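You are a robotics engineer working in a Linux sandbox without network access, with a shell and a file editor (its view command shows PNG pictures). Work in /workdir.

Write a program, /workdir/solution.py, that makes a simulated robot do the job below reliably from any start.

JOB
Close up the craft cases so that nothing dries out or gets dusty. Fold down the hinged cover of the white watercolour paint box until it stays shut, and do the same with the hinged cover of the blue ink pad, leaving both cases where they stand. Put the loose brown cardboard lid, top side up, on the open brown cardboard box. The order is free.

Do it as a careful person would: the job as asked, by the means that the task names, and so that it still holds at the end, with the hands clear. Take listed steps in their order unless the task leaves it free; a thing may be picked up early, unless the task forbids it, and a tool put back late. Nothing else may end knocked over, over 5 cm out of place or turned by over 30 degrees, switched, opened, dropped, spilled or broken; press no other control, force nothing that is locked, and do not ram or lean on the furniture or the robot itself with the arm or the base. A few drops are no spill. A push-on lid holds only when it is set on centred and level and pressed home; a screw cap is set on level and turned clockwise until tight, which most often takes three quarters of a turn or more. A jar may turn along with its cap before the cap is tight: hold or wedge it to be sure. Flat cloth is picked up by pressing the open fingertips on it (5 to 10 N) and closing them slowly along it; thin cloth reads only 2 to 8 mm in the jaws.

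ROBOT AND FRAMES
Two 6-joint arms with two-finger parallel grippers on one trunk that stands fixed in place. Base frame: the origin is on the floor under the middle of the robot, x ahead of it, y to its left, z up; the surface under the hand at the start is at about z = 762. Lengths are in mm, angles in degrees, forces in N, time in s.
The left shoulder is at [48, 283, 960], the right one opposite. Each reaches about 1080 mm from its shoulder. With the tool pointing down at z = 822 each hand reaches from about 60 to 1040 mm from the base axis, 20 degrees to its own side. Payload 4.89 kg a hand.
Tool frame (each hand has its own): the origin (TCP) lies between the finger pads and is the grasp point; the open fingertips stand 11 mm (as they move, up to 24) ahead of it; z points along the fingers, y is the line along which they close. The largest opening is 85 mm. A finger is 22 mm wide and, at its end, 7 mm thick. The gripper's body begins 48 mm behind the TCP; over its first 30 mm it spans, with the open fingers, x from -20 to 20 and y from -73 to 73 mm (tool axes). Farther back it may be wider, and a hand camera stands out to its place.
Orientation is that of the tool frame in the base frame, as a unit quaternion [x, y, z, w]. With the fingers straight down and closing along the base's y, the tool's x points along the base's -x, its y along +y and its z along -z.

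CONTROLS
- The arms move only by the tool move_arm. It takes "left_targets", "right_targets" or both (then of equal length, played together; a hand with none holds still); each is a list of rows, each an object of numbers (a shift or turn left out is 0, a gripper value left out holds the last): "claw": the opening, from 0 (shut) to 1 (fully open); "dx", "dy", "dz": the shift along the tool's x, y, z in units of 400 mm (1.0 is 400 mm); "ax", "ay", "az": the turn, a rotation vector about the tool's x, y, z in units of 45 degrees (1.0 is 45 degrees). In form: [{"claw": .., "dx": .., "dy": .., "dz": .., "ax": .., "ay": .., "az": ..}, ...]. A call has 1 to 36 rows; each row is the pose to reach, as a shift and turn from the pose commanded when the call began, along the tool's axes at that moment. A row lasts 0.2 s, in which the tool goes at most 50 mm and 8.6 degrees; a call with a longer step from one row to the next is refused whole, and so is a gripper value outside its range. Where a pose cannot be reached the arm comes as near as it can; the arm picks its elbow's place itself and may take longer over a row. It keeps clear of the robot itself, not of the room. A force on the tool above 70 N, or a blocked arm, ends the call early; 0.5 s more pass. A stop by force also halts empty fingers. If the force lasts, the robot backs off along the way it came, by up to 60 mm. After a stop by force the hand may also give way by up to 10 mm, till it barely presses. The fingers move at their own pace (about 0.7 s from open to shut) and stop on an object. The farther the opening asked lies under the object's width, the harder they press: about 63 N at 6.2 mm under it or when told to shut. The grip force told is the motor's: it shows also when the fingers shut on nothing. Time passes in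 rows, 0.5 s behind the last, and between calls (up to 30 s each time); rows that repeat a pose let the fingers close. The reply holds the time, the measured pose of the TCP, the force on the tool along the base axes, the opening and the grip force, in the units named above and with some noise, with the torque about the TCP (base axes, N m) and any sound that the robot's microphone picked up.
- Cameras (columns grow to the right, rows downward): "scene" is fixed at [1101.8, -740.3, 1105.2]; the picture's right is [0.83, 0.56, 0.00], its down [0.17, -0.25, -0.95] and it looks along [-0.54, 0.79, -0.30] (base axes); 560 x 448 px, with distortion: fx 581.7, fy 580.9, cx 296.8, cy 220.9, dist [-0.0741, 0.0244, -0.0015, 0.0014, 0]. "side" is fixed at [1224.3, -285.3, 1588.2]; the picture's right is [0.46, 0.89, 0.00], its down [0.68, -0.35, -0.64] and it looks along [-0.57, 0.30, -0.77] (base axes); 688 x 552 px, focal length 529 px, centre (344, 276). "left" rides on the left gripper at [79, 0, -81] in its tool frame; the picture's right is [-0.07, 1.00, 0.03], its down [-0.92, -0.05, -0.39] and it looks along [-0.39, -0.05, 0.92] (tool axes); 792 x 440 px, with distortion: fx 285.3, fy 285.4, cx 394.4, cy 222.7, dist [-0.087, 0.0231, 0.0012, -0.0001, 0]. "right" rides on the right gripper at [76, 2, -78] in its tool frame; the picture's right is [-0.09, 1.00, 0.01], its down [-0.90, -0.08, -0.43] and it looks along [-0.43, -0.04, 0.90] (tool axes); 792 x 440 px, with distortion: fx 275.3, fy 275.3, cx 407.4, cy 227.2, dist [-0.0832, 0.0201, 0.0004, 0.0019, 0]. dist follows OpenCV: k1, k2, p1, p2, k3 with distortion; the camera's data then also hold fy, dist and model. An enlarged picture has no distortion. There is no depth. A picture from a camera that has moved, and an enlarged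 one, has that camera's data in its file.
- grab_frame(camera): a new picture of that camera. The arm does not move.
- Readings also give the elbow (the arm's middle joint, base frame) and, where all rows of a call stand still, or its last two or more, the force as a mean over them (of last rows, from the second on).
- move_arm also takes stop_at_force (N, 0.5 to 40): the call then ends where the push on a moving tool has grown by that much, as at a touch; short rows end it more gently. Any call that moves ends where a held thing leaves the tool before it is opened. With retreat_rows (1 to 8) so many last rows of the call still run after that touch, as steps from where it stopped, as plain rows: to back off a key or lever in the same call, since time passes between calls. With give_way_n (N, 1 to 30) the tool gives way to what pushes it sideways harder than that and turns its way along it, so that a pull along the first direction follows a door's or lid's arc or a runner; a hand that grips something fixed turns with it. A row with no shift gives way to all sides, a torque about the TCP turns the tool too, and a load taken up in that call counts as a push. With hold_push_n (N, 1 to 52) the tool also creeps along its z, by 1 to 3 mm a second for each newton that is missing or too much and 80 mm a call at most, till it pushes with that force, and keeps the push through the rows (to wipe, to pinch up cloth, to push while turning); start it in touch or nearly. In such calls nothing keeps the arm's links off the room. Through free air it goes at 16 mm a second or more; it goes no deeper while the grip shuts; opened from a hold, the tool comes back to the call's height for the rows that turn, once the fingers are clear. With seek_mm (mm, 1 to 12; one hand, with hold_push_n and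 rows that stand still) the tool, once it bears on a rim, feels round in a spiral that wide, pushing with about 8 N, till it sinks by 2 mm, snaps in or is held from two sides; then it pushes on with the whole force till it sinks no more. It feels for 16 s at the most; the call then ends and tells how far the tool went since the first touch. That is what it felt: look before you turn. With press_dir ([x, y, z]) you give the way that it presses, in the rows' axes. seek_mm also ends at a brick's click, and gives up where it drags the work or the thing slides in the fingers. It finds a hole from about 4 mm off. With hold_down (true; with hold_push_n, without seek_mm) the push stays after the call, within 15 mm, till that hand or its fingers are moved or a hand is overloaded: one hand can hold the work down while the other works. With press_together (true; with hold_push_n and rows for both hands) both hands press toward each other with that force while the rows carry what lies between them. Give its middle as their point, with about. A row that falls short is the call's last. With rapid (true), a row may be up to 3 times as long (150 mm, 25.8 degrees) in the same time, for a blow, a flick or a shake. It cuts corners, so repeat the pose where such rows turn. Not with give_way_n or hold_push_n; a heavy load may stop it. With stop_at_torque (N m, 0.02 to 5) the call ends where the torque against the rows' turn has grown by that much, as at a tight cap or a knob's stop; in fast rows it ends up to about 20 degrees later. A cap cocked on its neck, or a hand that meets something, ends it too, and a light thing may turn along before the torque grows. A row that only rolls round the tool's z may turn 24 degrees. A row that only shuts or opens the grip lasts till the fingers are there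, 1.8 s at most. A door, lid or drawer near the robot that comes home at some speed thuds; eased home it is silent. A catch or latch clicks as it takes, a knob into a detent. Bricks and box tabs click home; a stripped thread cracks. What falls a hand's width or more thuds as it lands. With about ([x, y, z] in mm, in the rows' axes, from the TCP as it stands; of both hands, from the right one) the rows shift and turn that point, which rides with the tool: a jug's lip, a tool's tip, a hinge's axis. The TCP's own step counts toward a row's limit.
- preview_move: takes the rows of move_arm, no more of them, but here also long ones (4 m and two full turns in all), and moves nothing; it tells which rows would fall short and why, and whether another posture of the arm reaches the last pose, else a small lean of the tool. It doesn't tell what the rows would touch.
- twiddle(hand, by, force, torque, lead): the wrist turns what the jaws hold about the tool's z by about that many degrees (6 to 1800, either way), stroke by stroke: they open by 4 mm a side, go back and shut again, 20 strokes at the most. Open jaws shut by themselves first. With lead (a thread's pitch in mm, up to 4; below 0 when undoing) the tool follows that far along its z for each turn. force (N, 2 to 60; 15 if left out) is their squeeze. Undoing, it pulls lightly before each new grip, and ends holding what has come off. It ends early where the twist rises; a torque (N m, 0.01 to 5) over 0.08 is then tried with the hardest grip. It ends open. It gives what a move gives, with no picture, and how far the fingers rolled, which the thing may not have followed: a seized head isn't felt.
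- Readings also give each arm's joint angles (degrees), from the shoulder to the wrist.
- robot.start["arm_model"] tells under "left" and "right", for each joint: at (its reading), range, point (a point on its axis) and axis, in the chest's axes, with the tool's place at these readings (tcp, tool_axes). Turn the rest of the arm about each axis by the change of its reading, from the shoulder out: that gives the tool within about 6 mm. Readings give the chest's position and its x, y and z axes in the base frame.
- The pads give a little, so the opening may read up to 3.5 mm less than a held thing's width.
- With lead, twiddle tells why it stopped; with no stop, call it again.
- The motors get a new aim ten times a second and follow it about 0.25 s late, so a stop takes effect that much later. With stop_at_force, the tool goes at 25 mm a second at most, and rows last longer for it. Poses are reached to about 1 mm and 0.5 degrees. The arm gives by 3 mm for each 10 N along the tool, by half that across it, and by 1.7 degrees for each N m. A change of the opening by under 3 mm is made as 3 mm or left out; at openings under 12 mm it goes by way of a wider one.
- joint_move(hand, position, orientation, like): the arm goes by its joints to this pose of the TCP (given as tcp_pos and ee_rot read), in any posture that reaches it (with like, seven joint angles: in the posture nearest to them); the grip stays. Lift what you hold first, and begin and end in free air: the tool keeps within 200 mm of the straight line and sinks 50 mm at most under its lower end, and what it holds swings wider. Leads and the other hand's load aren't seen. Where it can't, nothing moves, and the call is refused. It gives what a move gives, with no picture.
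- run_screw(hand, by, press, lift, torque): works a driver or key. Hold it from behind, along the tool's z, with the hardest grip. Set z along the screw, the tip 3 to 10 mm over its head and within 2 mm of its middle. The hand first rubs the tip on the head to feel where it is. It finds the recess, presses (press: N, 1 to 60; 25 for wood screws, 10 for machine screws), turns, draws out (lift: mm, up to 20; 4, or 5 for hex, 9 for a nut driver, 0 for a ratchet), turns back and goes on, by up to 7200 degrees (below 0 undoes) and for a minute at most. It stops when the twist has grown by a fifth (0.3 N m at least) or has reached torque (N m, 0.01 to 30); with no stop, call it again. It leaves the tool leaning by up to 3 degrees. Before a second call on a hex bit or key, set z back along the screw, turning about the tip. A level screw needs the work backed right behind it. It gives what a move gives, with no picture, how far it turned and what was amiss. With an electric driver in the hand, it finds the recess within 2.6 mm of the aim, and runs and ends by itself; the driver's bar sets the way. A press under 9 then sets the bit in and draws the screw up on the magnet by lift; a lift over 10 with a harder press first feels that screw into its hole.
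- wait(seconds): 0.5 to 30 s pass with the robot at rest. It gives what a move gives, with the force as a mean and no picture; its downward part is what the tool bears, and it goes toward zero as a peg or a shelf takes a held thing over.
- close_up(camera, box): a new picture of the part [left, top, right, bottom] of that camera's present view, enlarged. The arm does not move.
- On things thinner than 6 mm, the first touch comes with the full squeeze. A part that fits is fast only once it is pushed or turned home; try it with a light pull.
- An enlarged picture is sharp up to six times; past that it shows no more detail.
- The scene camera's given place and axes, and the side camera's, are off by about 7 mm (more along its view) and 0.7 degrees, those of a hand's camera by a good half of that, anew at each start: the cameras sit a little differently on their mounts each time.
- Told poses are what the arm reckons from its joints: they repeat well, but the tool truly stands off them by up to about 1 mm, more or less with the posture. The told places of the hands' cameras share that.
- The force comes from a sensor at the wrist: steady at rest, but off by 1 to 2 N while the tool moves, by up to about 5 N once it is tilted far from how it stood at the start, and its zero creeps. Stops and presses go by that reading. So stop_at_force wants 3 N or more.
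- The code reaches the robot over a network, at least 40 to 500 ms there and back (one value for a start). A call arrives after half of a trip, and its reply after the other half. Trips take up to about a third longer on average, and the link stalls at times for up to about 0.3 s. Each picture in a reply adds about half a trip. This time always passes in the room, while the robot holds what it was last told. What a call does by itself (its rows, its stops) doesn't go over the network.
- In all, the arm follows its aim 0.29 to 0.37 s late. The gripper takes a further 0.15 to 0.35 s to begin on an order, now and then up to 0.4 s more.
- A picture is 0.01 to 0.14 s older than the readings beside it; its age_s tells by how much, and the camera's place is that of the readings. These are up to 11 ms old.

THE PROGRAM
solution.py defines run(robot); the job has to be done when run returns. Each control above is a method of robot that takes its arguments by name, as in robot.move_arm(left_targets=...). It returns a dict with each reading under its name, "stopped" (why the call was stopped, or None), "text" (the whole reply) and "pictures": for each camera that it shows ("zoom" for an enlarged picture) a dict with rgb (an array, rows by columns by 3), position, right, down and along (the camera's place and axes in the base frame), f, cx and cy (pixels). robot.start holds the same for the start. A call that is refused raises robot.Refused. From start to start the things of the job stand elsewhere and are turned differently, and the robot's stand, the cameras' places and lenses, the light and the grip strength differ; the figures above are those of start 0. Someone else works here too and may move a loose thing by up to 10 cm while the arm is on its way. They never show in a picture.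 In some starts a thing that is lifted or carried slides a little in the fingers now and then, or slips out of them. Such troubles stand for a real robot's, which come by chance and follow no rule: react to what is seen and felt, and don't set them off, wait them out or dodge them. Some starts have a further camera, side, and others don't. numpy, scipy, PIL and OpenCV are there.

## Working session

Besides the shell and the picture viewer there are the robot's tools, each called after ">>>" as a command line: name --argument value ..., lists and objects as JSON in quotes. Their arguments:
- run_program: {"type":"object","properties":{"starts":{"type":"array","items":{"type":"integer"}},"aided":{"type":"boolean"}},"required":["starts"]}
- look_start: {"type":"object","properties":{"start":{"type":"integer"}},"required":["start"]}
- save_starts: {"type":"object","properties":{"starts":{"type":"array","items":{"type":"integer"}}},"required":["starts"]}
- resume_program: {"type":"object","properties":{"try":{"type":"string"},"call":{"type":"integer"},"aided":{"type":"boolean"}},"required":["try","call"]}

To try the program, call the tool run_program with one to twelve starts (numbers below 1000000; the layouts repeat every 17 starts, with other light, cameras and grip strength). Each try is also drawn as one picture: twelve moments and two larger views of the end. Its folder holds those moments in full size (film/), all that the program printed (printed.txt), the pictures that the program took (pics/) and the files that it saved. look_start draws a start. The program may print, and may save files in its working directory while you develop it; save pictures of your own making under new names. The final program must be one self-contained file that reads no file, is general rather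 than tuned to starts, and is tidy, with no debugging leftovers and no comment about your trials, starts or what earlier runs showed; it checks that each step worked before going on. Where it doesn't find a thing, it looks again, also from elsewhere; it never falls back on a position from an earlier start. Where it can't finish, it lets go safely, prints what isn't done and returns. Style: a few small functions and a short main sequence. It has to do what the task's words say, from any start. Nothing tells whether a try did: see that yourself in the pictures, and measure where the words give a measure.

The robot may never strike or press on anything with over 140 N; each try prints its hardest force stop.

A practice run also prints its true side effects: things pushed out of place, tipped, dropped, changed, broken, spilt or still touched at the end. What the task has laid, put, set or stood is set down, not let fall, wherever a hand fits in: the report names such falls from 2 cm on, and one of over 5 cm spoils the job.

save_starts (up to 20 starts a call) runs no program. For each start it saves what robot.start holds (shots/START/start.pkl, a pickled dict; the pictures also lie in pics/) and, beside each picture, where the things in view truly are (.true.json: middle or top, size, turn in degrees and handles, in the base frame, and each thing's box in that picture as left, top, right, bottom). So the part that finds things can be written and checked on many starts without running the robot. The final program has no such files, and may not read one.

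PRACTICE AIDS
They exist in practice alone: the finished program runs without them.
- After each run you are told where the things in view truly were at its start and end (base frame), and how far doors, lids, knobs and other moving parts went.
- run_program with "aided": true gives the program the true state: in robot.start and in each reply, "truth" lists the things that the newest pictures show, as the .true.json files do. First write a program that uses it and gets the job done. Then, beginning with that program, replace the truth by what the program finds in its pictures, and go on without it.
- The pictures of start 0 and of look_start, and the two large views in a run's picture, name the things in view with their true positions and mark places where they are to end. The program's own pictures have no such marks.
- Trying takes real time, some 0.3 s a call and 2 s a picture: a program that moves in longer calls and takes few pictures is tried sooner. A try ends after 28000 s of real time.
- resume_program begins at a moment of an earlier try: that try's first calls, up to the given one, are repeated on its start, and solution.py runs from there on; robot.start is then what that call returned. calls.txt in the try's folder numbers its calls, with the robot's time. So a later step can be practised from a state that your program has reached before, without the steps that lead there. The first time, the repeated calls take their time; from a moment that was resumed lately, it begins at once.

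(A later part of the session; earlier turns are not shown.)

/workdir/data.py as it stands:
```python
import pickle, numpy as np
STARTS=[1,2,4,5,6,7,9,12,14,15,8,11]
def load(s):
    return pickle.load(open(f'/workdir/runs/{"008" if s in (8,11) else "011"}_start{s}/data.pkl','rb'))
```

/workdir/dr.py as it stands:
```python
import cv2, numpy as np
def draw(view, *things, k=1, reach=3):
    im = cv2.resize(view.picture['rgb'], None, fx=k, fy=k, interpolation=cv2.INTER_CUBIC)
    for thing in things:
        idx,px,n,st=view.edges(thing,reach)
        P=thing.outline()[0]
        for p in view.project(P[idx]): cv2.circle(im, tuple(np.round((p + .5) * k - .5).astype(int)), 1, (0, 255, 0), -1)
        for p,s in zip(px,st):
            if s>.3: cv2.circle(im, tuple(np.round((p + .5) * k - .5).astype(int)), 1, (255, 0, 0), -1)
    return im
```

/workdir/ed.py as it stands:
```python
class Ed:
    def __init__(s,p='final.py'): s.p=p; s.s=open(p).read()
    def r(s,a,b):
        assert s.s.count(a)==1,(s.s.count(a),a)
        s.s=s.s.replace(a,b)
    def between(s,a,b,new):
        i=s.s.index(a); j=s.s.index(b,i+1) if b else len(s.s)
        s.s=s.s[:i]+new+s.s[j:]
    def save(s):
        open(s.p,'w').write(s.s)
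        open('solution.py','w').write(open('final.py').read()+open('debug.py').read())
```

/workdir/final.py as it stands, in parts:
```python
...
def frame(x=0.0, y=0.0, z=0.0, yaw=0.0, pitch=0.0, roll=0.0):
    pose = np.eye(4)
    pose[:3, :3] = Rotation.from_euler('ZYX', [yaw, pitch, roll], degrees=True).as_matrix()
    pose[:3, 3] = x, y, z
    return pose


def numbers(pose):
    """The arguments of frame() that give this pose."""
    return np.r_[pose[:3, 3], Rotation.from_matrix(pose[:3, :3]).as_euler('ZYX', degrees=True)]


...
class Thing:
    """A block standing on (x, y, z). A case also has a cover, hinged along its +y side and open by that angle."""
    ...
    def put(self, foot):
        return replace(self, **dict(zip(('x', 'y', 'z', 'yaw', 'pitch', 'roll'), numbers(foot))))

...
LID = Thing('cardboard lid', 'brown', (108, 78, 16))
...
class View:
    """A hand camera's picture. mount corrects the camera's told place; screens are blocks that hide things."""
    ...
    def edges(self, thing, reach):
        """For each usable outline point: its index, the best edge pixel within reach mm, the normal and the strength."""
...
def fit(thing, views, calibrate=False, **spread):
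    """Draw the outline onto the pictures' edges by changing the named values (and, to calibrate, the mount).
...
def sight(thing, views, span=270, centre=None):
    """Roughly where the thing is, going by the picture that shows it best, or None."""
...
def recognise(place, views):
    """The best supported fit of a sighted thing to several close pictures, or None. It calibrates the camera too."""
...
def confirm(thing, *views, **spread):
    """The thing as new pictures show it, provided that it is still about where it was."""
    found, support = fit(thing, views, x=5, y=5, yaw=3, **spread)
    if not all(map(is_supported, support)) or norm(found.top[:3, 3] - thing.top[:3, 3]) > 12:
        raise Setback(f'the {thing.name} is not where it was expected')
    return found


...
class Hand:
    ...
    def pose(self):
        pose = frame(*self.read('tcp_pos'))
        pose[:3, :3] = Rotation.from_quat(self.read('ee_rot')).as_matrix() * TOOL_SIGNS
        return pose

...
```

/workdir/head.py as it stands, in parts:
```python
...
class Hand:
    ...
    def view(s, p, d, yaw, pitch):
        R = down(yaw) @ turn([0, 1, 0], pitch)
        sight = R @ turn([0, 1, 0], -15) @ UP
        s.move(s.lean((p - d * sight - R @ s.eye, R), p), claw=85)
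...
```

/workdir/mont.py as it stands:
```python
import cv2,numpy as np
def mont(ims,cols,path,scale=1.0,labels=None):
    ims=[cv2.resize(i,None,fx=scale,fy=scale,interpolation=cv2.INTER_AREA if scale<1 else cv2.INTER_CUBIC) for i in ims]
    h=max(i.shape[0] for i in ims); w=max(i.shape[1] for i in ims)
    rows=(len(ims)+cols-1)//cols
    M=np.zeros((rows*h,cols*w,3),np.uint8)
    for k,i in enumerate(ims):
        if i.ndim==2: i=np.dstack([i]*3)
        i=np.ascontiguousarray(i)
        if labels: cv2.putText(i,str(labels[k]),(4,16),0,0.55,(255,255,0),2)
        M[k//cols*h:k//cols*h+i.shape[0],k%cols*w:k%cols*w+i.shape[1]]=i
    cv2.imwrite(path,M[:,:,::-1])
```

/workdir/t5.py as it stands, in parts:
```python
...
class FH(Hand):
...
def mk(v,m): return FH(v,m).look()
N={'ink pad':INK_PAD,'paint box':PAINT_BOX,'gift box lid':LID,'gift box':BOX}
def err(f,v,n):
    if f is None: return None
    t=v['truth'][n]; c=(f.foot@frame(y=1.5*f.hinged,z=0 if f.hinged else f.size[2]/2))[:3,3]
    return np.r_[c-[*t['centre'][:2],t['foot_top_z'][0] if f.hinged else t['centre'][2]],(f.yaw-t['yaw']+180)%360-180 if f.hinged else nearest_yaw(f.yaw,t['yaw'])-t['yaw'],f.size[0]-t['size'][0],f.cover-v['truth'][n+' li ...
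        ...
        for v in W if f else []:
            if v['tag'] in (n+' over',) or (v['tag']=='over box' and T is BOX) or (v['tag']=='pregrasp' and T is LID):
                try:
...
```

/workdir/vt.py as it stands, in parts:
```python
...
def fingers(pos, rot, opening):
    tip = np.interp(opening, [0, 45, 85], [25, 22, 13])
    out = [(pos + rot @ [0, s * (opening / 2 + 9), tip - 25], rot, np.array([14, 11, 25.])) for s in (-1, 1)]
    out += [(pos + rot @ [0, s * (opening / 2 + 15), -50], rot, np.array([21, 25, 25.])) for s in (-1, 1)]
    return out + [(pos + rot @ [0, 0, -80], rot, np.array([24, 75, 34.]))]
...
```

```bash
cd /workdir && grep -n "REC" runs/021_start0/log.txt | cut -c1-190; awk '/REC ink pad \[8/{f=1} f{print; n++} n>14{exit}' runs/021_start0/log.txt | cut -c1-170;  awk '/REC cardboard box/{f=1} f{print; n++} n>48{exit}' runs/021_start0/log.txt | cut -c1-170
```

```text
13:REC ink pad [4, 5, 6] ('ink pad (784.7,-365.0,763.3) yaw -95.2 pr 0.0,0.0 sc 0.994 cov 101.2', [0.79, 0.82, 0.77]) [-0.3  2.4  2.2  0.  -0.1 -0.3] 2.2
29:REC ink pad [8, 9, 10] ('ink pad (788.0,-365.8,763.3) yaw -95.3 pr 0.0,0.0 sc 1.004 cov 2.2', [0.86, 0.78, 0.84]) [-0.5  2.   4.1  0.  -0.1 -0.2] 2.1
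39:REC ink pad [12, 13, 14] ('ink pad (788.7,-365.7,762.8) yaw -95.3 pr 0.0,0.0 sc 1.006 cov -0.8', [0.86, 0.78, 0.89]) [-0.5  2.3  3.9 -0.  -0.1 -0.2] 2.1
45:REC paint box [15, 16, 17] ('int box (805.2,-115.3,763.3) yaw -95.3 pr 0.0,0.0 sc 1.010 cov 101.3', [0.72, 0.76, 0.73]) [-1.4  3.   2.5  0.   0.1 -0.2] 2.3
61:REC paint box [19, 20, 21] ('int box (808.2,-115.5,763.5) yaw -95.4 pr 0.0,0.0 sc 1.024 cov 2.6', [0.87, 0.78, 0.87]) [-0.9  2.1  5.1  0.  -0.  -0.2] 2.2
73:REC paint box [23, 24, 25] ('int box (809.3,-115.4,763.5) yaw -95.3 pr 0.0,0.0 sc 1.022 cov -0.7', [0.87, 0.78, 0.87]) [-0.6  1.9  4.6  0.  -0.1 -0.2] 2.0
83:REC cardboard lid [26, 27, 28] ('ard lid (809.7,427.1,763.4) yaw -82.6 pr -0.1,-0.1 sc 1.007 cov 0.0', [0.84, 0.84, 0.88]) [ 1.6  0.  -5.4  0.  -0.1 -0.2] 0.1
88:REC cardboard box [29, 30, 31] ('ard box (818.1,56.3,764.0) yaw -8.2 pr 0.0,0.0 sc 0.995 cov 0.0', [0.85, 0.78, 0.89]) [ 1.6  0.  -5.4  0.  -0.1 -0.2] 0.1
122:REC cardboard lid [36, 37, 38] ('ard lid (816.3,54.9,796.1) yaw -7.8 pr -7.2,-0.4 sc 1.007 cov 0.0', [0.86, 0.87, 0.86]) [ 2.6  1.8 -6.2 -0.  -0.3  0.2] 0.1
154:REC cardboard lid [43, 44, 45] ('ard lid (820.1,51.7,791.0) yaw -7.9 pr 0.1,-0.2 sc 1.008 cov 0.0', [0.87, 0.87, 0.87]) [ 1.6  0.8 -5.9 -0.  -0.  -0.1] 0.1
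REC ink pad [8, 9, 10] ('ink pad (788.0,-365.8,763.3) yaw -95.3 pr 0.0,0.0 sc 1.004 cov 2.2', [0.86, 0.78, 0.84]) [-0.5  2.   4.1  0.  -0.1 -0.2] 2.1
   mv r 77.9 [ 758.6 -362.9  828.9   -5.4    0.1    0.3] err [-0.3  0.1 -0.6] F [ 0.1 -0.1  0.5] o 70.0 70.4 0.1   
CONF 11 ink pad (788.3,-366.5,763.3) yaw -95.3 pr 0.0,0.0 sc 1.004 cov 2.2 ([0.66], [74]) d [ 0.7  0.3  0.  -0.   0.   0. ]
   mv r 81.4 [ 758.8 -363.7  797.6   -5.3    0.     0.3] err [0.1 0.  3.8] F [-0.2 -0.1  0.1] o None 70.4 0.0 d): the force on the tool changed by as mu click 
   mv r 83.0 [ 758.7 -363.6  847.6   -5.3    0.     0.3] err [-0.1  0.4 -0. ] F [ 0.4  0.  -0.1] o None 70.4 0.1   
   mv r 84.5 [ 758.8 -362.9  952.5   -5.3   -0.1   -0.3] err [-0.1  1.1  0.5] F [0.2 0.1 0. ] o None 70.4 0.0   
   mv r 87.8 [ 760.3 -420.8 1013.6  -83.9   14.7    8.1] err [-0.8  0.2  0.3] F [ 0.2  0.1 -0.3] o 85.0 85.2 0.1   
SIGHT ink pad [12] ink pad (788.0,-365.8,763.3) yaw -95.0 pr 0.0,0.0 sc 1.004 cov 2.2 0.3
   mv r 92.2 [ 776.  -368.2  918.6    4.4  -18.    -0.2] err [0.1 0.5 0.9] F [ 0.   0.7 -0.3] o 85.0 85.2 0.0   
   mv r 96.6 [ 772.7 -313.3  895.2   92.3   14.9   -8.1] err [-0.1  0.2  0.4] F [-0.6  0.6 -0.5] o 85.0 85.2 0.0   
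REC ink pad [12, 13, 14] ('ink pad (788.7,-365.7,762.8) yaw -95.3 pr 0.0,0.0 sc 1.006 cov -0.8', [0.86, 0.78, 0.89]) [-0.5  2.3  3.9 -0.  -0.1 -0.2] 2.1
SIGHT paint box [0, 1, 2, 3] int box (805.5,-114.6,762.0) yaw -95.0 pr 0.0,0.0 sc 1.000 cov 0.0 2.1
   mv r 102.8 [ 759.2  -75.5 1011.3  110.2   15.1   -8.4] err [ 0.4  0.3 -0.6] F [ 0.   0.5 -0.6] o 85.0 85.2 0.0   
SIGHT paint box [15] int box (805.5,-114.6,762.0) yaw -95.0 pr 0.0,0.0 sc 1.000 cov 0.0 0.3
   mv r 107.3 [ 795.2 -120.8  916.3   22.2  -18.1   -0. ] err [0.2 0.2 0.2] F [ 0.1  0.4 -0.2] o 85.0 85.2 0.1   
REC cardboard box [29, 30, 31] ('ard box (818.1,56.3,764.0) yaw -8.2 pr 0.0,0.0 sc 0.995 cov 0.0', [0.85, 0.78, 0.89]) [ 1.6  0.  -5.4  0.  -0.1 -0.2] 0.1
   mv l 223.3 [809.3 425.7 849.1 -82.8  -0.2  -0.1] err [ 1.4 -0.7 -0.4] F [0.2 0.3 0.1] o 85.0 85.2 0.0   
CONF 32 ard lid (810.3,426.7,763.6) yaw -82.7 pr -0.1,-0.1 sc 1.007 cov 0.0 ([0.85], [80]) d [ 0.5  0.5  0.2 -0.   0.  -0. ]
   mv l 227.4 [809.7 427.  801.8 -82.8  -0.2  -0.1] err [-0.3 -0.6  0.1] F [0.2 0.  0.1] o None 85.2 0.0   
CONF 33 ard lid (810.6,427.6,765.7) yaw -82.7 pr -0.1,-0.1 sc 0.993 cov 0.0 ([0.82, 0.8], [80, 80]) d [-0.9  0.4  2.  -0.1  0.  -0. ]
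   mv l 229.2 [810.6 427.5 783.9 -82.8  -0.3  -0.2] err [ 0.1 -0.   0.3] F [0.4 0.1 0.2] o None 85.2 0.0   
CONF 34 ard lid (810.7,427.6,765.5) yaw -82.7 pr -0.1,-0.1 sc 0.994 cov 0.0 ([0.81, 0.81, 0.74], [80, 80, 80]) d [ 0.1  0.1 -0.2  0.  -0.   0. ]
   mv l 230.9 [810.7 427.5 784.  -82.8  -0.2  -0.1] err [0.1 0.1 0.3] F [0.5 0.2 0.3] o 81.46 81.2 0.1   
   mv l 232.3 [810.7 427.5 784.  -82.8  -0.2  -0.1] err [0.1 0.1 0.2] F [0.4 0.3 0.1] o 78.26 78.4 0.1   
   mv l 233.8 [810.7 427.5 784.  -82.8  -0.2  -0.1] err [0.1 0.  0.2] F [0.5 0.  0.4] o 81.21 81.2 0.1   
   mv l 235.2 [810.7 427.5 784.  -82.8  -0.2  -0.1] err [0.1 0.  0.1] F [0.3 0.3 0.3] o 78.01 78.4 0.2   
   mv l 236.7 [810.7 427.5 784.  -82.8  -0.2  -0.1] err [0.  0.  0.1] F [0.4 0.  0.2] o 80.96 81.2 0.1   
   mv l 238.2 [810.7 427.5 784.  -82.8  -0.2  -0.1] err [0.  0.  0.1] F [0.4 0.2 0. ] o 77.76 78.4 0.1   
   mv l 239.6 [810.7 427.5 784.  -82.8  -0.2  -0.1] err [0.  0.  0.1] F [0.3 0.1 0.4] o 80.71 81.2 0.0   
   mv l 241.1 [810.7 427.5 784.  -82.8  -0.2  -0.1] err [0. 0. 0.] F [0.3 0.1 0.4] o 77.51 78.4 0.1   
   mv l 242.5 [810.7 427.5 784.  -82.8  -0.2  -0.1] err [0. 0. 0.] F [0.5 0.2 0.2] o 80.46 81.2 0.1   
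   mv l 244.0 [810.7 427.5 784.  -82.8  -0.2  -0.1] err [0. 0. 0.] F [0.3 0.2 0.2] o 77.26 77.6 2.1   
   mv l 245.5 [810.6 427.5 783.5 -82.8  -0.2  -0.1] err [-0.  -0.1 -0.5] F [0.1 0.  0.4] o 80.21 80.8 0.1   
   mv l 246.9 [810.7 427.5 783.5 -82.8  -0.2  -0.1] err [ 0.   0.  -0.4] F [ 0.2 -0.1  0.5] o 77.01 78.0 0.9   
   mv l 248.6 [810.1 427.7 828.8 -82.8  -0.2  -0.1] err [-0.3 -0.5 -0.7] F [ 0.1  0.1 -0.6] o None 78.0 1.0   
   mv l 252.5 [852.8  51.4 827.   -8.    0.3   0.4] err [-0.1  0.1 -2.3] F [0.5 0.4 0. ] o None 78.0 0.6   
CONF 35 ard lid (858.0,50.8,807.0) yaw -8.7 pr 2.6,0.0 sc 0.999 cov 0.0 ([0.7], [69]) d [ 6.2  0.1 -1.6 -0.7  2.4 -0.4]
CONF 35 ard box (818.7,57.1,763.4) yaw -8.2 pr 0.0,0.0 sc 0.999 cov 0.0 ([0.87], [34]) d [ 0.6  0.8 -0.6 -0.   0.   0. ]
   mv l 254.7 [807.4  65.7 835.8  -7.3  -7.8  -7.2] err [ 0.1  0.4 -1. ] F [ 0.  -0.3 -0.4] o None 78.0 0.9   
   mv l 256.2 [807.4  65.4 824.7  -7.3  -7.7  -7.2] err [ 0.2  0.1 -1.1] F [-0.6 -0.6  0.3] o None 78.0 1.1   
   mv l 259.4 [814.5  55.6 816.8  -7.6  -2.4   0.2] err [ 0.2  0.2 -0.2] F [-0.4  0.8  1.2] o None 78.0 1.3   
   mv l 261.0 [814.6  55.5 812.6  -7.6  -2.4   0.2] err [0.4 0.1 3. ] F [0. 0. 0.] o None 78.0 1.8 : the force on the tool changed by as much  
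   mv l 262.1 [814.5  55.5 812.7  -7.6  -2.4   0.2] err [-0.1 -0.   0.1] F [ 0.2  0.  -0.1] o 85.0 84.8 0.0   
   mv l 263.8 [812.7  55.8 862.9  -7.6  -2.5   0.2] err [0.2 0.2 0.3] F [-0.2  0.  -0.7] o None 84.8 0.1   
   mv l 265.1 [812.6  55.  951.5  -7.1   0.3   0.3] err [ 0.2 -0.6 -0.5] F [ 0.2  0.  -0.3] o None 84.8 0.0   
   mv l 268.1 [ 813.4  115.5 1003.2   62.3   14.6   -8. ] err [-0.7 -0.6  0.1] F [ 0.1 -0.7 -0.2] o 85.0 84.8 0.0   
SIGHT cardboard lid [36] ard lid (820.6,51.5,779.0) yaw -10.0 pr 0.0,0.0 sc 1.007 cov 0.0 0.2
   mv l 272.6 [812.   53.7 908.8 -25.6 -17.8   0.2] err [ 0.4 -0.4  0.6] F [-0.7  0.1  0.3] o 85.0 84.8 0.0   
   mv l 276.8 [ 785.     9.3  884.3 -113.5   14.9    8.4] err [-0.7  0.3  0.5] F [-0.3  0.8  0. ] o 85.0 84.8 0.0   
REC cardboard lid [36, 37, 38] ('ard lid (816.3,54.9,796.1) yaw -7.8 pr -7.2,-0.4 sc 1.007 cov 0.0', [0.86, 0.87, 0.86]) [ 2.6  1.8 -6.2 -0.  -0.3  0.2] 0.1
   mv l 281.4 [805.4  56.6 882.   -7.5  -7.3  -0.6] err [-0.2 -0.4  0.4] F [-0.3 -0.8 -0.5] o 85.0 84.8 0.0   
CONF 39 ard lid (816.4,55.0,796.4) yaw -7.9 pr -7.2,-0.4 sc 1.008 cov 0.0 ([0.86], [80]) d [ 0.2  0.1  0.3 -0.1  0.  -0. ]
   mv l 284.6 [812.3  56.1 834.5  -7.8  -7.3  -0.4] err [0.6 0.3 0.2] F [-0.5  0.   0.4] o None 84.8 0.1   
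CONF 40 ard lid (816.2,55.2,796.9) yaw -7.8 pr -7.2,-0.4 sc 1.006 cov 0.0 ([0.84, 0.82], [80, 80]) d [-0.2  0.2  0.5  0.  -0.   0. ]
   mv l 286.4 [813.8  55.7 814.9  -7.8  -7.3  -0.4] err [-0.2  0.   0. ] F [-0.3  0.2  0.6] o None 84.8 0.0   
CONF 41 ard lid (815.7,55.2,797.6) yaw -7.8 pr -7.2,-0.4 sc 1.001 cov 0.0 ([0.85, 0.81, 0.81], [80, 80, 80]) d [-0.4 -0.1  0.6  0.  -0.   0. ]
   mv l 287.5 [813.9  55.7 815.   -7.8  -7.3  -0.4] err [-0.   0.   0.1] F [-0.4 -0.1  0.5] o 81.99 84.8 0.1   
   mv l 288.8 [813.9  55.7 815.   -7.8  -7.3  -0.4] err [-0.   0.   0.1] F [-0.3  0.   0.7] o 78.79 78.8 0.0   
   mv l 290.3 [813.9  55.7 815.   -7.8  -7.3  -0.4] err [-0.   0.   0.1] F [-0.3  0.1  0.5] o 81.74 82.0 0.0   
   mv l 291.7 [813.9  55.7 815.   -7.8  -7.3  -0.4] err [-0.  0.  0.] F [-0.4  0.2  0.6] o 78.54 78.8 0.2   
   mv l 293.2 [813.9  55.7 815.   -7.8  -7.3  -0.4] err [-0.  0.  0.] F [-0.3  0.2  0.8] o 81.49 82.0 0.1   
   mv l 294.6 [813.9  55.7 815.   -7.8  -7.3  -0.4] err [-0.  0.  0.] F [-0.4  0.3  0.6] o 78.29 78.8 0.1   
   mv l 296.1 [813.9  55.7 815.   -7.8  -7.3  -0.4] err [-0.  0.  0.] F [-0.4  0.1  0.6] o 81.24 82.0 0.0   
   mv l 297.6 [813.9  55.7 815.   -7.8  -7.3  -0.4] err [-0.  0.  0.] F [-0.4  0.2  0.5] o 78.04 78.0 0.7   
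```

```bash
cd /workdir && cat > rv.py <<'EOF'
from final import *
import pickle, glob
from dr import draw
from mont import mont
np.set_printoptions(precision=1, suppress=True, linewidth=200)
def runviews(name):
    return pickle.load(open(glob.glob(f'/workdir/runs/{name}/views.pkl')[-1],'rb'))
def mkv(v,mount=None,screens=None): return View(v['picture'],v['mount'].copy() if mount is None else mount,list(v['screens'] if screens is None else screens))
def T(d): return Thing(**{k:x for k,x in d.items() if k in Thing.__dataclass_fields__})
def show(name,ns,k=1):
    W=runviews(name); ims=[]
    for n in ns:
        v=W[n]; th=[]; m=None
        for w in W:
            for c in w.get('calls',[]):
                if c[0]=='confirm' and n==c[2][-1]: th.append(T(c[4]))
                if c[0]=='recognise' and n in c[2] and c[3]: th.append(T(c[3])); m=c[4]
        ims.append(draw(mkv(v,m),*th,k=k,reach=1.5))
    return ims
EOF
python -c "
from rv import *
mont(show('021_start0',[34,35,37,42]),2,'v/a.png')"
```

```text
(no output)
```

View /workdir/v/a.png

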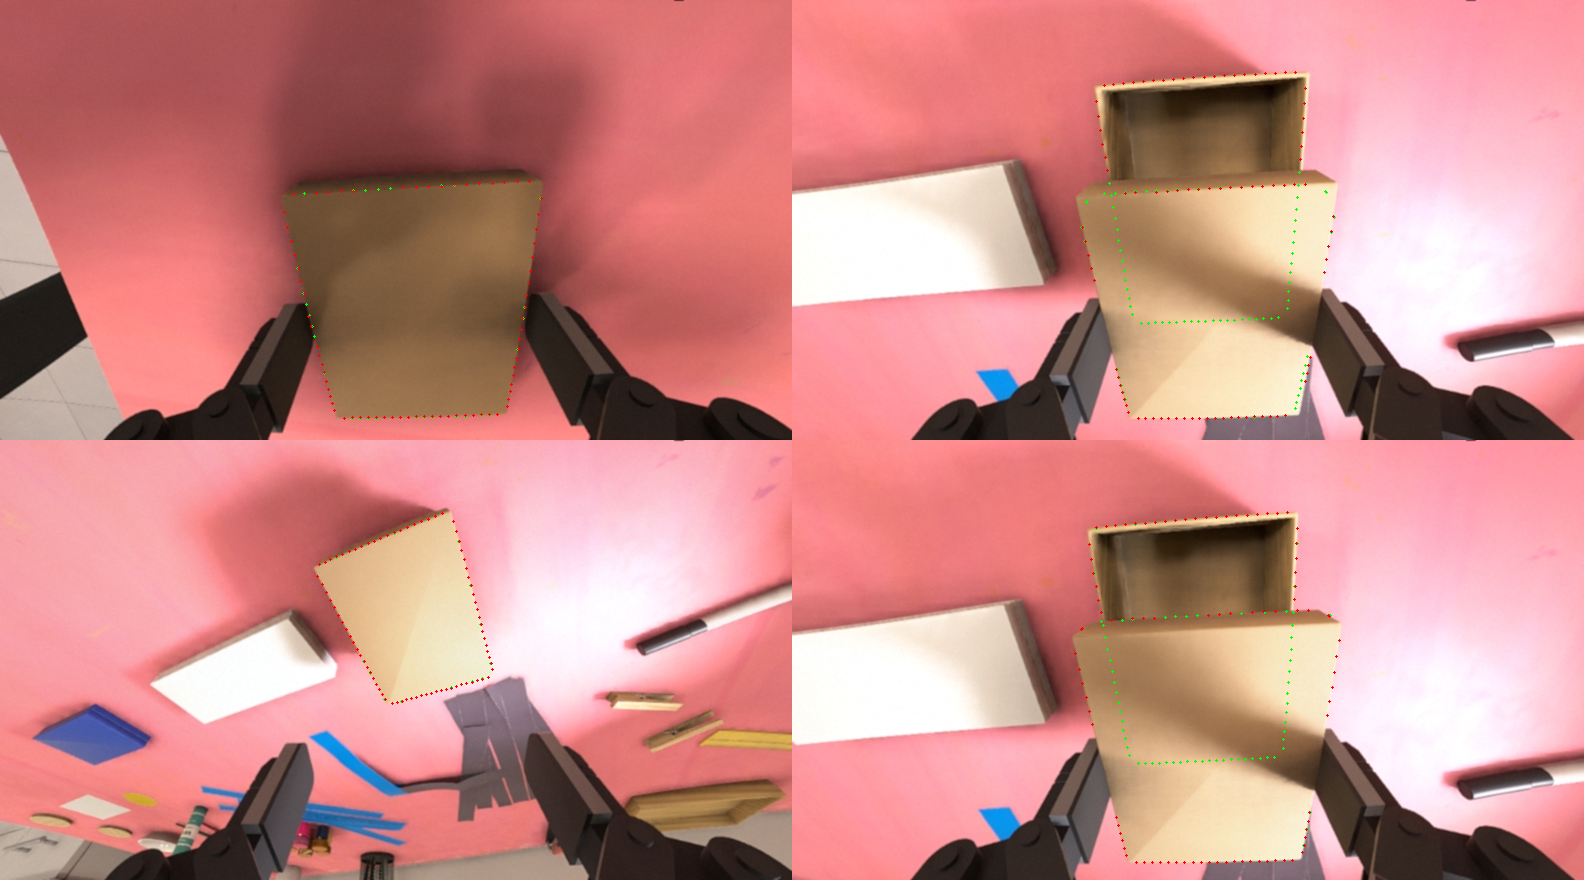

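```bash
cd /workdir && python - <<'EOF'
from ed import Ed
e=Ed()
e.r("""        if not thing.held:
            usable[-count:]""","""        usable[-count:]""")
e.r("def fit(thing, views, calibrate=False, **spread):","def fit(thing, views, calibrate=False, first_reach=10, **spread):")
e.r("for reach in (9, 8, 6, 4, 3, 2, 1.5):","for reach in np.geomspace(first_reach, 1.5, 7):")
e.r('''def seat_lid(''','''def find_in_hand(lid, view):
    """The held lid as the picture shows it; it may have slid or tipped between the fingers."""
    spread = {'first_reach': 3, 'z': 3, 'pitch': 5, 'roll': 1}
    fits = [fit(lid.put(lid.foot @ frame(x, 0, z, pitch=pitch)), [view], x=3, y=3, yaw=2, **spread)
            for x, z, pitch in product(range(-12, 13, 4), (0, -4), (0, -8, 8))]
    return confirm(max(fits, key=lambda entry: entry[1][0].sum())[0], view, **spread)


def seat_lid(''')
e.r("confirm(lid.put(hand.pose @ in_hand), view, z=3, pitch=8, roll=1)","find_in_hand(lid.put(hand.pose @ in_hand), view)")
e.save()
EOF
cat > t7.py <<'EOF'
from t5 import *
from rv import runviews,mkv,T
for s in STARTS:
    D=load(s); W=D['views']; n='gift box lid'; m=np.zeros(6)
    vs=[v for v in W if v['tag']==n+' cal']; V=[mk(v,m) for v in vs]
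    lid=recognise(sight(LID,V[:1],170,vs[0]['truth'][n]['centre']),V)
    v=[v for v in W if v['tag']=='over box'][0]; view=mk(v,m); t0=time.time()
    try: h=find_in_hand(replace(lid,held=True,scale=1).put(FH(v,m).pose@frame(z=-17)),view)
    except Setback: print(s,'setback'); continue
    print(s,err(lid,vs[0],n),m[:3],'held',err(h,v,n),round(view.edges(h,1.5)[3].mean(),2),round(time.time()-t0,1))
W=runviews('021_start0')
for n in (35,42):
    h=find_in_hand(T(W[n]['calls'][0][1]),mkv(W[n])); print(numbers(inv(W[n]['pose'])@h.foot))
EOF
python t7.py
```

```text
1 [ 0.1 -0.2 -0.7  0.6 -0.6  2. ] [2.5 2.6 0.5] held [ 1.5  1.9 -2.8  0.3  0.   0.1] 0.68 1.0
2 setback
4 [ 0.1  0.2 -0.1 -0.4  0.1  0.2] [ 1.1  1.7 -0. ] held [ 0.6  0.8 -0.5 -0.5  0.   0.4] 0.66 1.0
5 [-0.2 -0.2 -0.6  0.3 -0.1  0.2] [0.8 0.6 3.4] held [-1.1 -1.2 -1.   0.   0.   0.3] 0.69 0.9
6 [ 0.4 -0.5 -0.7  0.1 -0.3  0.4] [-0.9 -0.5  1.1] held [-0.5 -0.9 -1.9 -0.1  0.   0.5] 0.57 0.8
7 [-0.3 -1.1 -0.1 -0.  -0.2  0.3] [2.3 1.  2. ] held [-0.5 -1.6 -0.6  0.   0.   0.5] 0.6 0.9
9 setback
12 [ 0.3  0.1 -0.2 -0.2  0.   0.2] [ 5.4  2.8 -2.5] held [-0.7  0.6 -0.4 -0.1  0.   0.9] 0.71 1.0
14 [ 0.6  0.  -0.8  0.1  0.2  1.2] [2.3 2.3 2.3] held [ 0.5 -0.2 -0.3 -0.5  0.   0.7] 0.7 1.0
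15 [-0.3  1.1 -0.7 -0.4  1.9  0. ] [-4.  -0.  -5.2] held [ 0.1  1.4  2.3 -0.2  0.   0.4] 0.63 0.9
8 [-0.1  0.5 -0.2  0.2  1.8  0.4] [-0.6 -1.1 -4.3] held [-0.9  0.5  2.1  0.2  0.   0.8] 0.72 0.9
11 [ 0.6 -0.2 -1.3 -0.7  0.1  0.4] [0.7 0.9 1.8] held [ 0.4  0.6 -1.2 -0.8  0.   0.5] 0.65 0.9
[  0.9   0.4 -18.8  -0.1   0.4   0. ]
[  0.1   0.  -18.3  -0.1  -0.    0.4]
```

```bash
cd /workdir && python - <<'EOF'
from ed import Ed
e=Ed(); e.r("MIN_SUPPORT = 0.5","MIN_SUPPORT = 0.45"); e.save()
EOF
```

```text
(no output)
```

>>> run_program --starts '[1,2,3,4,5,6,7,8]'

```text
start 1: the program ran to its end; ended at 331 s after 154 calls; force stops 0; side effects: none; picture: runs/022_start1/film.png
truly, at the start (base frame, mm): gift box lid middle [810.0, 596.0, 776.0], turned -128.0 degrees; gift box middle [714.0, 382.0, 788.0], turned -125.0 degrees; ink pad lid middle [873.0, -247.0, 811.0], turned to 100.2 degrees (shut 0.0, open 180.0); paint box lid middle [846.0, 1.0, 808.0], turned to 100.4 degrees (shut 0.0, open 180.0); ink pad middle [826.0, -252.0, 775.0], turned -85.0 degrees; paint box middle [803.0, -3.0, 774.0], turned -85.0 degrees
truly, at the end (base frame, mm): gift box lid middle [810.0, 596.0, 776.0], turned -128.0 degrees; gift box middle [714.0, 382.0, 788.0], turned -125.0 degrees; ink pad lid middle [828.0, -252.0, 782.0], turned to -0.0 degrees (shut 0.0, open 180.0); paint box lid middle [803.0, -5.0, 782.0], turned to -0.0 degrees (shut 0.0, open 180.0)
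truly, parts that move: ink pad lid turns from 0 (shut) to 180 (open) degrees: 100.2 at the start, -0 to 100.3 on the way, -0 at the end; paint box lid turns from 0 (shut) to 180 (open) degrees: 100.4 at the start, -0 to 103.1 on the way, -0 at the end; lamp head turns from -20 (shut) to 70 (open) degrees: 27.6 at the start, 27.6 to 27.6 on the way, 27.6 at the end; glue stick knob turns from 0 (shut) to 360 (open) degrees: -0 at the start, -0 to -0 on the way, -0 at the end
Not done: the cardboard box is not closed (the cardboard lid could not be measured).

start 2: the program ran to its end; ended at 645 s after 294 calls; force stops 0; side effects: none; picture: runs/022_start2/film.png
truly, at the start (base frame, mm): gift box lid middle [704.0, 306.0, 777.0], turned -85.0 degrees; gift box middle [647.0, -20.0, 789.0], turned -177.0 degrees; ink pad lid middle [851.0, -276.0, 812.0], turned to 100.2 degrees (shut 0.0, open 180.0); paint box lid middle [823.0, -27.0, 806.0], turned to 100.2 degrees (shut 0.0, open 180.0); ink pad middle [804.0, -280.0, 776.0], turned -85.0 degrees; paint box middle [783.0, -30.0, 774.0], turned -85.0 degrees
truly, at the end (base frame, mm): gift box lid middle [636.0, -24.0, 810.0], turned 3.0 degrees; gift box middle [650.0, -23.0, 789.0], turned -177.0 degrees; ink pad lid middle [806.0, -281.0, 782.0], turned to -0.0 degrees (shut 0.0, open 180.0); paint box lid middle [783.0, -31.0, 781.0], turned to -0.0 degrees (shut 0.0, open 180.0)
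truly, parts that move: ink pad lid turns from 0 (shut) to 180 (open) degrees: 100.2 at the start, -0 to 100.6 on the way, -0 at the end; paint box lid turns from 0 (shut) to 180 (open) degrees: 100.2 at the start, -0 to 102.3 on the way, -0 at the end; peg's sprung half turns from 0 (shut) to 14 (open) degrees: -0 at the start, -0 to -0 on the way, -0 at the end; glue stick knob turns from 0 (shut) to 360 (open) degrees: -0 at the start, -0 to -0 on the way, -0 at the end; peg's sprung half turns from 0 (shut) to 14 (open) degrees: -0 at the start, -0 to -0 on the way, -0 at the end; peg's sprung half turns from 0 (shut) to 14 (open) degrees: -0 at the start, -0 to -0 on the way, -0 at the end; lamp switch turns from -12 (shut) to 12 (open) degrees: 12 at the start, 12 to 12 on the way, 12 at the end
Looking again: the fingers did not feel the lid.
Looking again: the cardboard lid is not where it was expected.
Not done: the cardboard box is not closed (the cardboard lid could not be measured).

start 3: the program ran to its end; ended at 350 s after 171 calls; force stops 0; side effects: none; picture: runs/022_start3/film.png
truly, at the start (base frame, mm): gift box lid middle [804.0, 513.0, 768.0], turned -127.0 degrees; gift box middle [634.0, 218.0, 780.0], turned 57.0 degrees; ink pad lid middle [822.0, -348.0, 802.0], turned to 100.2 degrees (shut 0.0, open 180.0); paint box lid middle [830.0, -98.0, 801.0], turned to 100.8 degrees (shut 0.0, open 180.0); ink pad middle [775.0, -346.0, 766.0], turned -92.0 degrees; paint box middle [785.0, -96.0, 765.0], turned -92.0 degrees
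truly, at the end (base frame, mm): gift box lid middle [636.0, 218.0, 796.0], turned -123.0 degrees; gift box middle [636.0, 218.0, 780.0], turned 57.0 degrees; ink pad lid middle [777.0, -347.0, 773.0], turned to -0.0 degrees (shut 0.0, open 180.0); paint box lid middle [787.0, -96.0, 773.0], turned to -0.0 degrees (shut 0.0, open 180.0); ink pad middle [778.0, -347.0, 766.0], turned -92.0 degrees
truly, parts that move: ink pad lid turns from 0 (shut) to 180 (open) degrees: 100.2 at the start, -0 to 101.6 on the way, -0 at the end; paint box lid turns from 0 (shut) to 180 (open) degrees: 100.8 at the start, -0 to 101.7 on the way, -0 at the end; glue stick knob turns from 0 (shut) to 360 (open) degrees: -0 at the start, -0 to -0 on the way, -0 at the end; lamp head turns from -20 (shut) to 70 (open) degrees: 27.6 at the start, 27.6 to 27.6 on the way, 27.6 at the end; peg's sprung half turns from 0 (shut) to 14 (open) degrees: -0 at the start, -0 to -0 on the way, -0 at the end; lamp switch turns from -12 (shut) to 12 (open) degrees: 12 at the start, 12 to 12 on the way, 12 at the end; peg's sprung half turns from 0 (shut) to 14 (open) degrees: -0 at the start, -0 to -0 on the way, -0 at the end; peg's sprung half turns from 0 (shut) to 14 (open) degrees: -0 at the start, -0 to -0 on the way, -0 at the end
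Looking again: the cardboard lid is not where it was expected.

start 4: the program ran to its end; ended at 386 s after 168 calls; force stops 0; side effects: none; picture: runs/022_start4/film.png
truly, at the start (base frame, mm): gift box lid middle [802.0, 303.0, 764.0], turned 9.0 degrees; gift box middle [780.0, 129.0, 776.0], turned -160.0 degrees; ink pad lid middle [813.0, -334.0, 799.0], turned to 100.2 degrees (shut 0.0, open 180.0); paint box lid middle [819.0, -84.0, 798.0], turned to 101.2 degrees (shut 0.0, open 180.0); ink pad middle [766.0, -333.0, 763.0], turned -91.0 degrees; paint box middle [772.0, -83.0, 762.0], turned -91.0 degrees; pen cap middle [904.0, 270.0, 762.0], turned -172.0 degrees; felt pen middle [897.0, 323.0, 762.0], turned -172.0 degrees
truly, at the end (base frame, mm): gift box lid middle [781.0, 128.0, 792.0], turned 19.0 degrees; gift box middle [782.0, 128.0, 776.0], turned -160.0 degrees; ink pad lid middle [767.0, -331.0, 771.0], turned to 3.2 degrees (shut 0.0, open 180.0); paint box lid middle [771.0, -83.0, 772.0], turned to 3.2 degrees (shut 0.0, open 180.0); ink pad middle [768.0, -331.0, 763.0], turned -93.0 degrees
truly, parts that move: ink pad lid turns from 0 (shut) to 180 (open) degrees: 100.2 at the start, 2 to 100.2 on the way, 3.2 at the end; paint box lid turns from 0 (shut) to 180 (open) degrees: 101.2 at the start, 2.8 to 102.5 on the way, 3.2 at the end; glue stick knob turns from 0 (shut) to 360 (open) degrees: -0 at the start, -0 to -0 on the way, -0 at the end; lamp head turns from -20 (shut) to 70 (open) degrees: 27.6 at the start, 27.6 to 27.6 on the way, 27.6 at the end; peg's sprung half turns from 0 (shut) to 14 (open) degrees: -0 at the start, -0 to -0 on the way, -0 at the end; peg's sprung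 half turns from 0 (shut) to 14 (open) degrees: -0 at the start, -0 to -0 on the way, -0 at the end; lamp switch turns from -12 (shut) to 12 (open) degrees: 12 at the start, 12 to 12 on the way, 12 at the end; peg's sprung half turns from 0 (shut) to 14 (open) degrees: -0 at the start, -0 to -0 on the way, -0 at the end

start 5: the program ran to its end; ended at 323 s after 140 calls; force stops 0; side effects: none; picture: runs/022_start5/film.png
truly, at the start (base frame, mm): gift box lid middle [631.0, 419.0, 775.0], turned 3.0 degrees; gift box middle [741.0, 208.0, 787.0], turned 82.0 degrees; ink pad lid middle [797.0, -325.0, 810.0], turned to 100.2 degrees (shut 0.0, open 180.0); paint box lid middle [785.0, -75.0, 804.0], turned to 100.2 degrees (shut 0.0, open 180.0); ink pad middle [750.0, -326.0, 774.0], turned -89.0 degrees; paint box middle [744.0, -76.0, 772.0], turned -89.0 degrees; pen cap middle [861.0, 282.0, 773.0], turned -170.0 degrees; felt pen middle [851.0, 335.0, 773.0], turned -170.0 degrees; glue cap middle [970.0, -391.0, 841.0], turned -89.0 degrees; peg's sprung half middle [960.0, 286.0, 777.0], turned to -0.0 degrees (shut 0.0, open 14.0); clothes peg middle [959.0, 292.0, 771.0], turned -82.0 degrees; glue stick middle [970.0, -391.0, 810.0], turned -89.0 degrees; paper circle middle [907.0, -473.0, 767.0], its own corners [[887.0, -454.0, 767.0], [888.0, -492.0, 767.0], [926.0, -491.0, 767.0], [925.0, -453.0, 767.0]], 100% lying open
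truly, at the end (base frame, mm): gift box lid middle [739.0, 206.0, 803.0], turned -98.0 degrees; gift box middle [740.0, 207.0, 787.0], turned 82.0 degrees; ink pad lid middle [752.0, -327.0, 780.0], turned to -0.0 degrees (shut 0.0, open 180.0); paint box lid middle [745.0, -76.0, 779.0], turned to -0.0 degrees (shut 0.0, open 180.0); ink pad middle [753.0, -327.0, 774.0], turned -89.0 degrees
truly, parts that move: ink pad lid turns from 0 (shut) to 180 (open) degrees: 100.2 at the start, -0 to 101.3 on the way, -0 at the end; paint box lid turns from 0 (shut) to 180 (open) degrees: 100.2 at the start, -0 to 101.2 on the way, -0 at the end; peg's sprung half turns from 0 (shut) to 14 (open) degrees: -0 at the start, -0 to -0 on the way, -0 at the end; glue stick knob turns from 0 (shut) to 360 (open) degrees: -0 at the start, -0 to -0 on the way, -0 at the end; lamp switch turns from -12 (shut) to 12 (open) degrees: 12 at the start, 12 to 12 on the way, 12 at the end; peg's sprung half turns from 0 (shut) to 14 (open) degrees: -0 at the start, -0 to -0 on the way, -0 at the end; peg's sprung half turns from 0 (shut) to 14 (open) degrees: -0 at the start, -0 to -0 on the way, -0 at the end

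start 6: the program ran to its end; ended at 305 s after 137 calls; force stops 0; side effects: none; picture: runs/022_start6/film.png
truly, at the start (base frame, mm): gift box lid middle [744.0, 450.0, 774.0], turned -176.0 degrees; gift box middle [609.0, 86.0, 786.0], turned -110.0 degrees; ink pad lid middle [810.0, -237.0, 809.0], turned to 100.2 degrees (shut 0.0, open 180.0); paint box lid middle [798.0, 13.0, 807.0], turned to 100.6 degrees (shut 0.0, open 180.0); pen cap middle [864.0, 371.0, 772.0], turned -169.0 degrees; ink pad middle [763.0, -239.0, 773.0], turned -88.0 degrees; felt pen middle [853.0, 424.0, 772.0], turned -169.0 degrees; paint box middle [753.0, 11.0, 772.0], turned -88.0 degrees; peg's sprung half middle [927.0, 409.0, 777.0], turned to -0.0 degrees (shut 0.0, open 14.0); clothes peg middle [923.0, 413.0, 770.0], turned -49.0 degrees; paper strip middle [1007.0, 271.0, 767.0], its own corners [[1144.0, 325.0, 767.0], [862.0, 243.0, 767.0], [870.0, 218.0, 766.0], [1151.0, 299.0, 767.0]], 100% lying open; paper strip middle [1008.0, 253.0, 767.0], its own corners [[1151.0, 289.0, 767.0], [859.0, 240.0, 767.0], [865.0, 214.0, 769.0], [1158.0, 263.0, 767.0]], 100% lying open; paper strip middle [1014.0, 244.0, 767.0], its own corners [[1162.0, 258.0, 767.0], [865.0, 251.0, 768.0], [866.0, 226.0, 768.0], [1163.0, 236.0, 767.0]], 100% lying open; paper strip middle [1015.0, 217.0, 767.0], its own corners [[1163.0, 234.0, 767.0], [866.0, 225.0, 767.0], [867.0, 199.0, 767.0], [1164.0, 208.0, 767.0]], 100% lying open; paper strip middle [1013.0, 180.0, 767.0], its own corners [[1162.0, 174.0, 768.0], [868.0, 212.0, 768.0], [864.0, 185.0, 767.0], [1158.0, 148.0, 768.0]], 100% lying open; paper strip middle [1016.0, 189.0, 767.0], its own corners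 [[1164.0, 206.0, 769.0], [867.0, 196.0, 767.0], [868.0, 170.0, 767.0], [1164.0, 184.0, 769.0]], 100% lying open
truly, at the end (base frame, mm): gift box lid middle [608.0, 84.0, 802.0], turned 72.0 degrees; gift box middle [608.0, 84.0, 786.0], turned -108.0 degrees; ink pad lid middle [765.0, -239.0, 779.0], turned to -0.0 degrees (shut 0.0, open 180.0); paint box lid middle [754.0, 11.0, 780.0], turned to -0.0 degrees (shut 0.0, open 180.0); ink pad middle [766.0, -239.0, 773.0], turned -87.0 degrees
truly, parts that move: ink pad lid turns from 0 (shut) to 180 (open) degrees: 100.2 at the start, -0 to 100.9 on the way, -0 at the end; paint box lid turns from 0 (shut) to 180 (open) degrees: 100.6 at the start, -0 to 102.1 on the way, -0 at the end; peg's sprung half turns from 0 (shut) to 14 (open) degrees: -0 at the start, -0 to -0 on the way, -0 at the end; glue stick knob turns from 0 (shut) to 360 (open) degrees: -0 at the start, -0 to -0 on the way, -0 at the end; lamp head turns from -20 (shut) to 70 (open) degrees: 27.6 at the start, 27.6 to 27.6 on the way, 27.6 at the end; peg's sprung half turns from 0 (shut) to 14 (open) degrees: -0 at the start, -0 to -0 on the way, -0 at the end; peg's sprung half turns from 0 (shut) to 14 (open) degrees: -0 at the start, -0 to -0 on the way, -0 at the end; lamp switch turns from -12 (shut) to 12 (open) degrees: 12 at the start, 12 to 12 on the way, 12 at the end

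start 7: the program ran to its end; ended at 289 s after 133 calls; force stops 0; side effects: none; picture: runs/022_start7/film.png
truly, at the start (base frame, mm): gift box lid middle [586.0, 379.0, 764.0], turned -62.0 degrees; gift box middle [639.0, 82.0, 776.0], turned 87.0 degrees; ink pad lid middle [831.0, -191.0, 799.0], turned to 100.2 degrees (shut 0.0, open 180.0); paint box lid middle [799.0, 57.0, 797.0], turned to 100.5 degrees (shut 0.0, open 180.0); ink pad middle [785.0, -197.0, 763.0], turned -83.0 degrees; glue cap middle [1009.0, -240.0, 830.0], turned -83.0 degrees; paper circle middle [954.0, -327.0, 756.0], its own corners [[933.0, -311.0, 756.0], [938.0, -348.0, 756.0], [976.0, -344.0, 756.0], [971.0, -306.0, 756.0]], 100% lying open; glue stick middle [1009.0, -240.0, 799.0], turned -83.0 degrees; paint box middle [754.0, 51.0, 762.0], turned -83.0 degrees; glue stick knob middle [1009.0, -240.0, 762.0], turned to -0.0 degrees (shut 0.0, open 360.0); pen cap middle [835.0, 419.0, 762.0], turned -164.0 degrees; paper slip middle [959.0, -448.0, 756.0], its own corners [[913.0, -403.0, 756.0], [933.0, -506.0, 756.0], [1005.0, -492.0, 756.0], [985.0, -389.0, 756.0]], 100% lying open; felt pen middle [820.0, 471.0, 762.0], turned -164.0 degrees; paper strip middle [1035.0, -61.0, 756.0], its own corners [[1113.0, 67.0, 757.0], [938.0, -174.0, 757.0], [959.0, -190.0, 757.0], [1133.0, 52.0, 757.0]], 100% lying open
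truly, at the end (base frame, mm): gift box lid middle [637.0, 81.0, 792.0], turned -93.0 degrees; gift box middle [638.0, 81.0, 776.0], turned 87.0 degrees; ink pad lid middle [785.0, -196.0, 769.0], turned to -0.0 degrees (shut 0.0, open 180.0); paint box lid middle [755.0, 52.0, 769.0], turned to -0.0 degrees (shut 0.0, open 180.0)
truly, parts that move: ink pad lid turns from 0 (shut) to 180 (open) degrees: 100.2 at the start, -0 to 101.2 on the way, -0 at the end; paint box lid turns from 0 (shut) to 180 (open) degrees: 100.5 at the start, -0 to 101.1 on the way, -0 at the end; glue stick knob turns from 0 (shut) to 360 (open) degrees: -0 at the start, -0 to -0 on the way, -0 at the end; peg's sprung half turns from 0 (shut) to 14 (open) degrees: -0 at the start, -0 to -0 on the way, -0 at the end; peg's sprung half turns from 0 (shut) to 14 (open) degrees: -0 at the start, -0 to -0 on the way, -0 at the end; peg's sprung half turns from 0 (shut) to 14 (open) degrees: -0 at the start, -0 to -0 on the way, -0 at the end

start 8: the program ran to its end; ended at 401 s after 194 calls; force stops 0; side effects: none; picture: runs/022_start8/film.png
truly, at the start (base frame, mm): gift box lid middle [814.0, 330.0, 766.0], turned 23.0 degrees; gift box middle [749.0, 430.0, 778.0], turned -178.0 degrees; ink pad lid middle [885.0, -237.0, 801.0], turned to 100.2 degrees (shut 0.0, open 180.0); paint box lid middle [862.0, 12.0, 798.0], turned to 100.4 degrees (shut 0.0, open 180.0); pen cap middle [915.0, 372.0, 764.0], turned -167.0 degrees; ink pad middle [839.0, -241.0, 765.0], turned -85.0 degrees; felt pen middle [902.0, 425.0, 764.0], turned -167.0 degrees; paint box middle [819.0, 8.0, 764.0], turned -85.0 degrees
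truly, at the end (base frame, mm): gift box lid middle [752.0, 428.0, 794.0], turned 2.0 degrees; gift box middle [752.0, 428.0, 778.0], turned -178.0 degrees; ink pad lid middle [840.0, -240.0, 771.0], turned to -0.0 degrees (shut 0.0, open 180.0); paint box lid middle [862.0, 12.0, 798.0], turned to 100.4 degrees (shut 0.0, open 180.0)
truly, parts that move: ink pad lid turns from 0 (shut) to 180 (open) degrees: 100.2 at the start, -0 to 101 on the way, -0 at the end; paint box lid turns from 0 (shut) to 180 (open) degrees: 100.4 at the start, 100.4 to 100.4 on the way, 100.4 at the end; lamp head turns from -20 (shut) to 70 (open) degrees: 27.6 at the start, 27.6 to 27.6 on the way, 27.6 at the end; glue stick knob turns from 0 (shut) to 360 (open) degrees: -0 at the start, -0 to -0 on the way, -0 at the end; peg's sprung half turns from 0 (shut) to 14 (open) degrees: -0 at the start, -0 to -0 on the way, -0 at the end; peg's sprung half turns from 0 (shut) to 14 (open) degrees: -0 at the start, -0 to -0 on the way, -0 at the end; lamp switch turns from -12 (shut) to 12 (open) degrees: 12 at the start, 12 to 12 on the way, 12 at the end; peg's sprung half turns from 0 (shut) to 14 (open) degrees: -0 at the start, -0 to -0 on the way, -0 at the end
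Not done: the paint box is not closed (the paint box could not be measured).
Looking again: the cardboard lid is not where it was expected.
```

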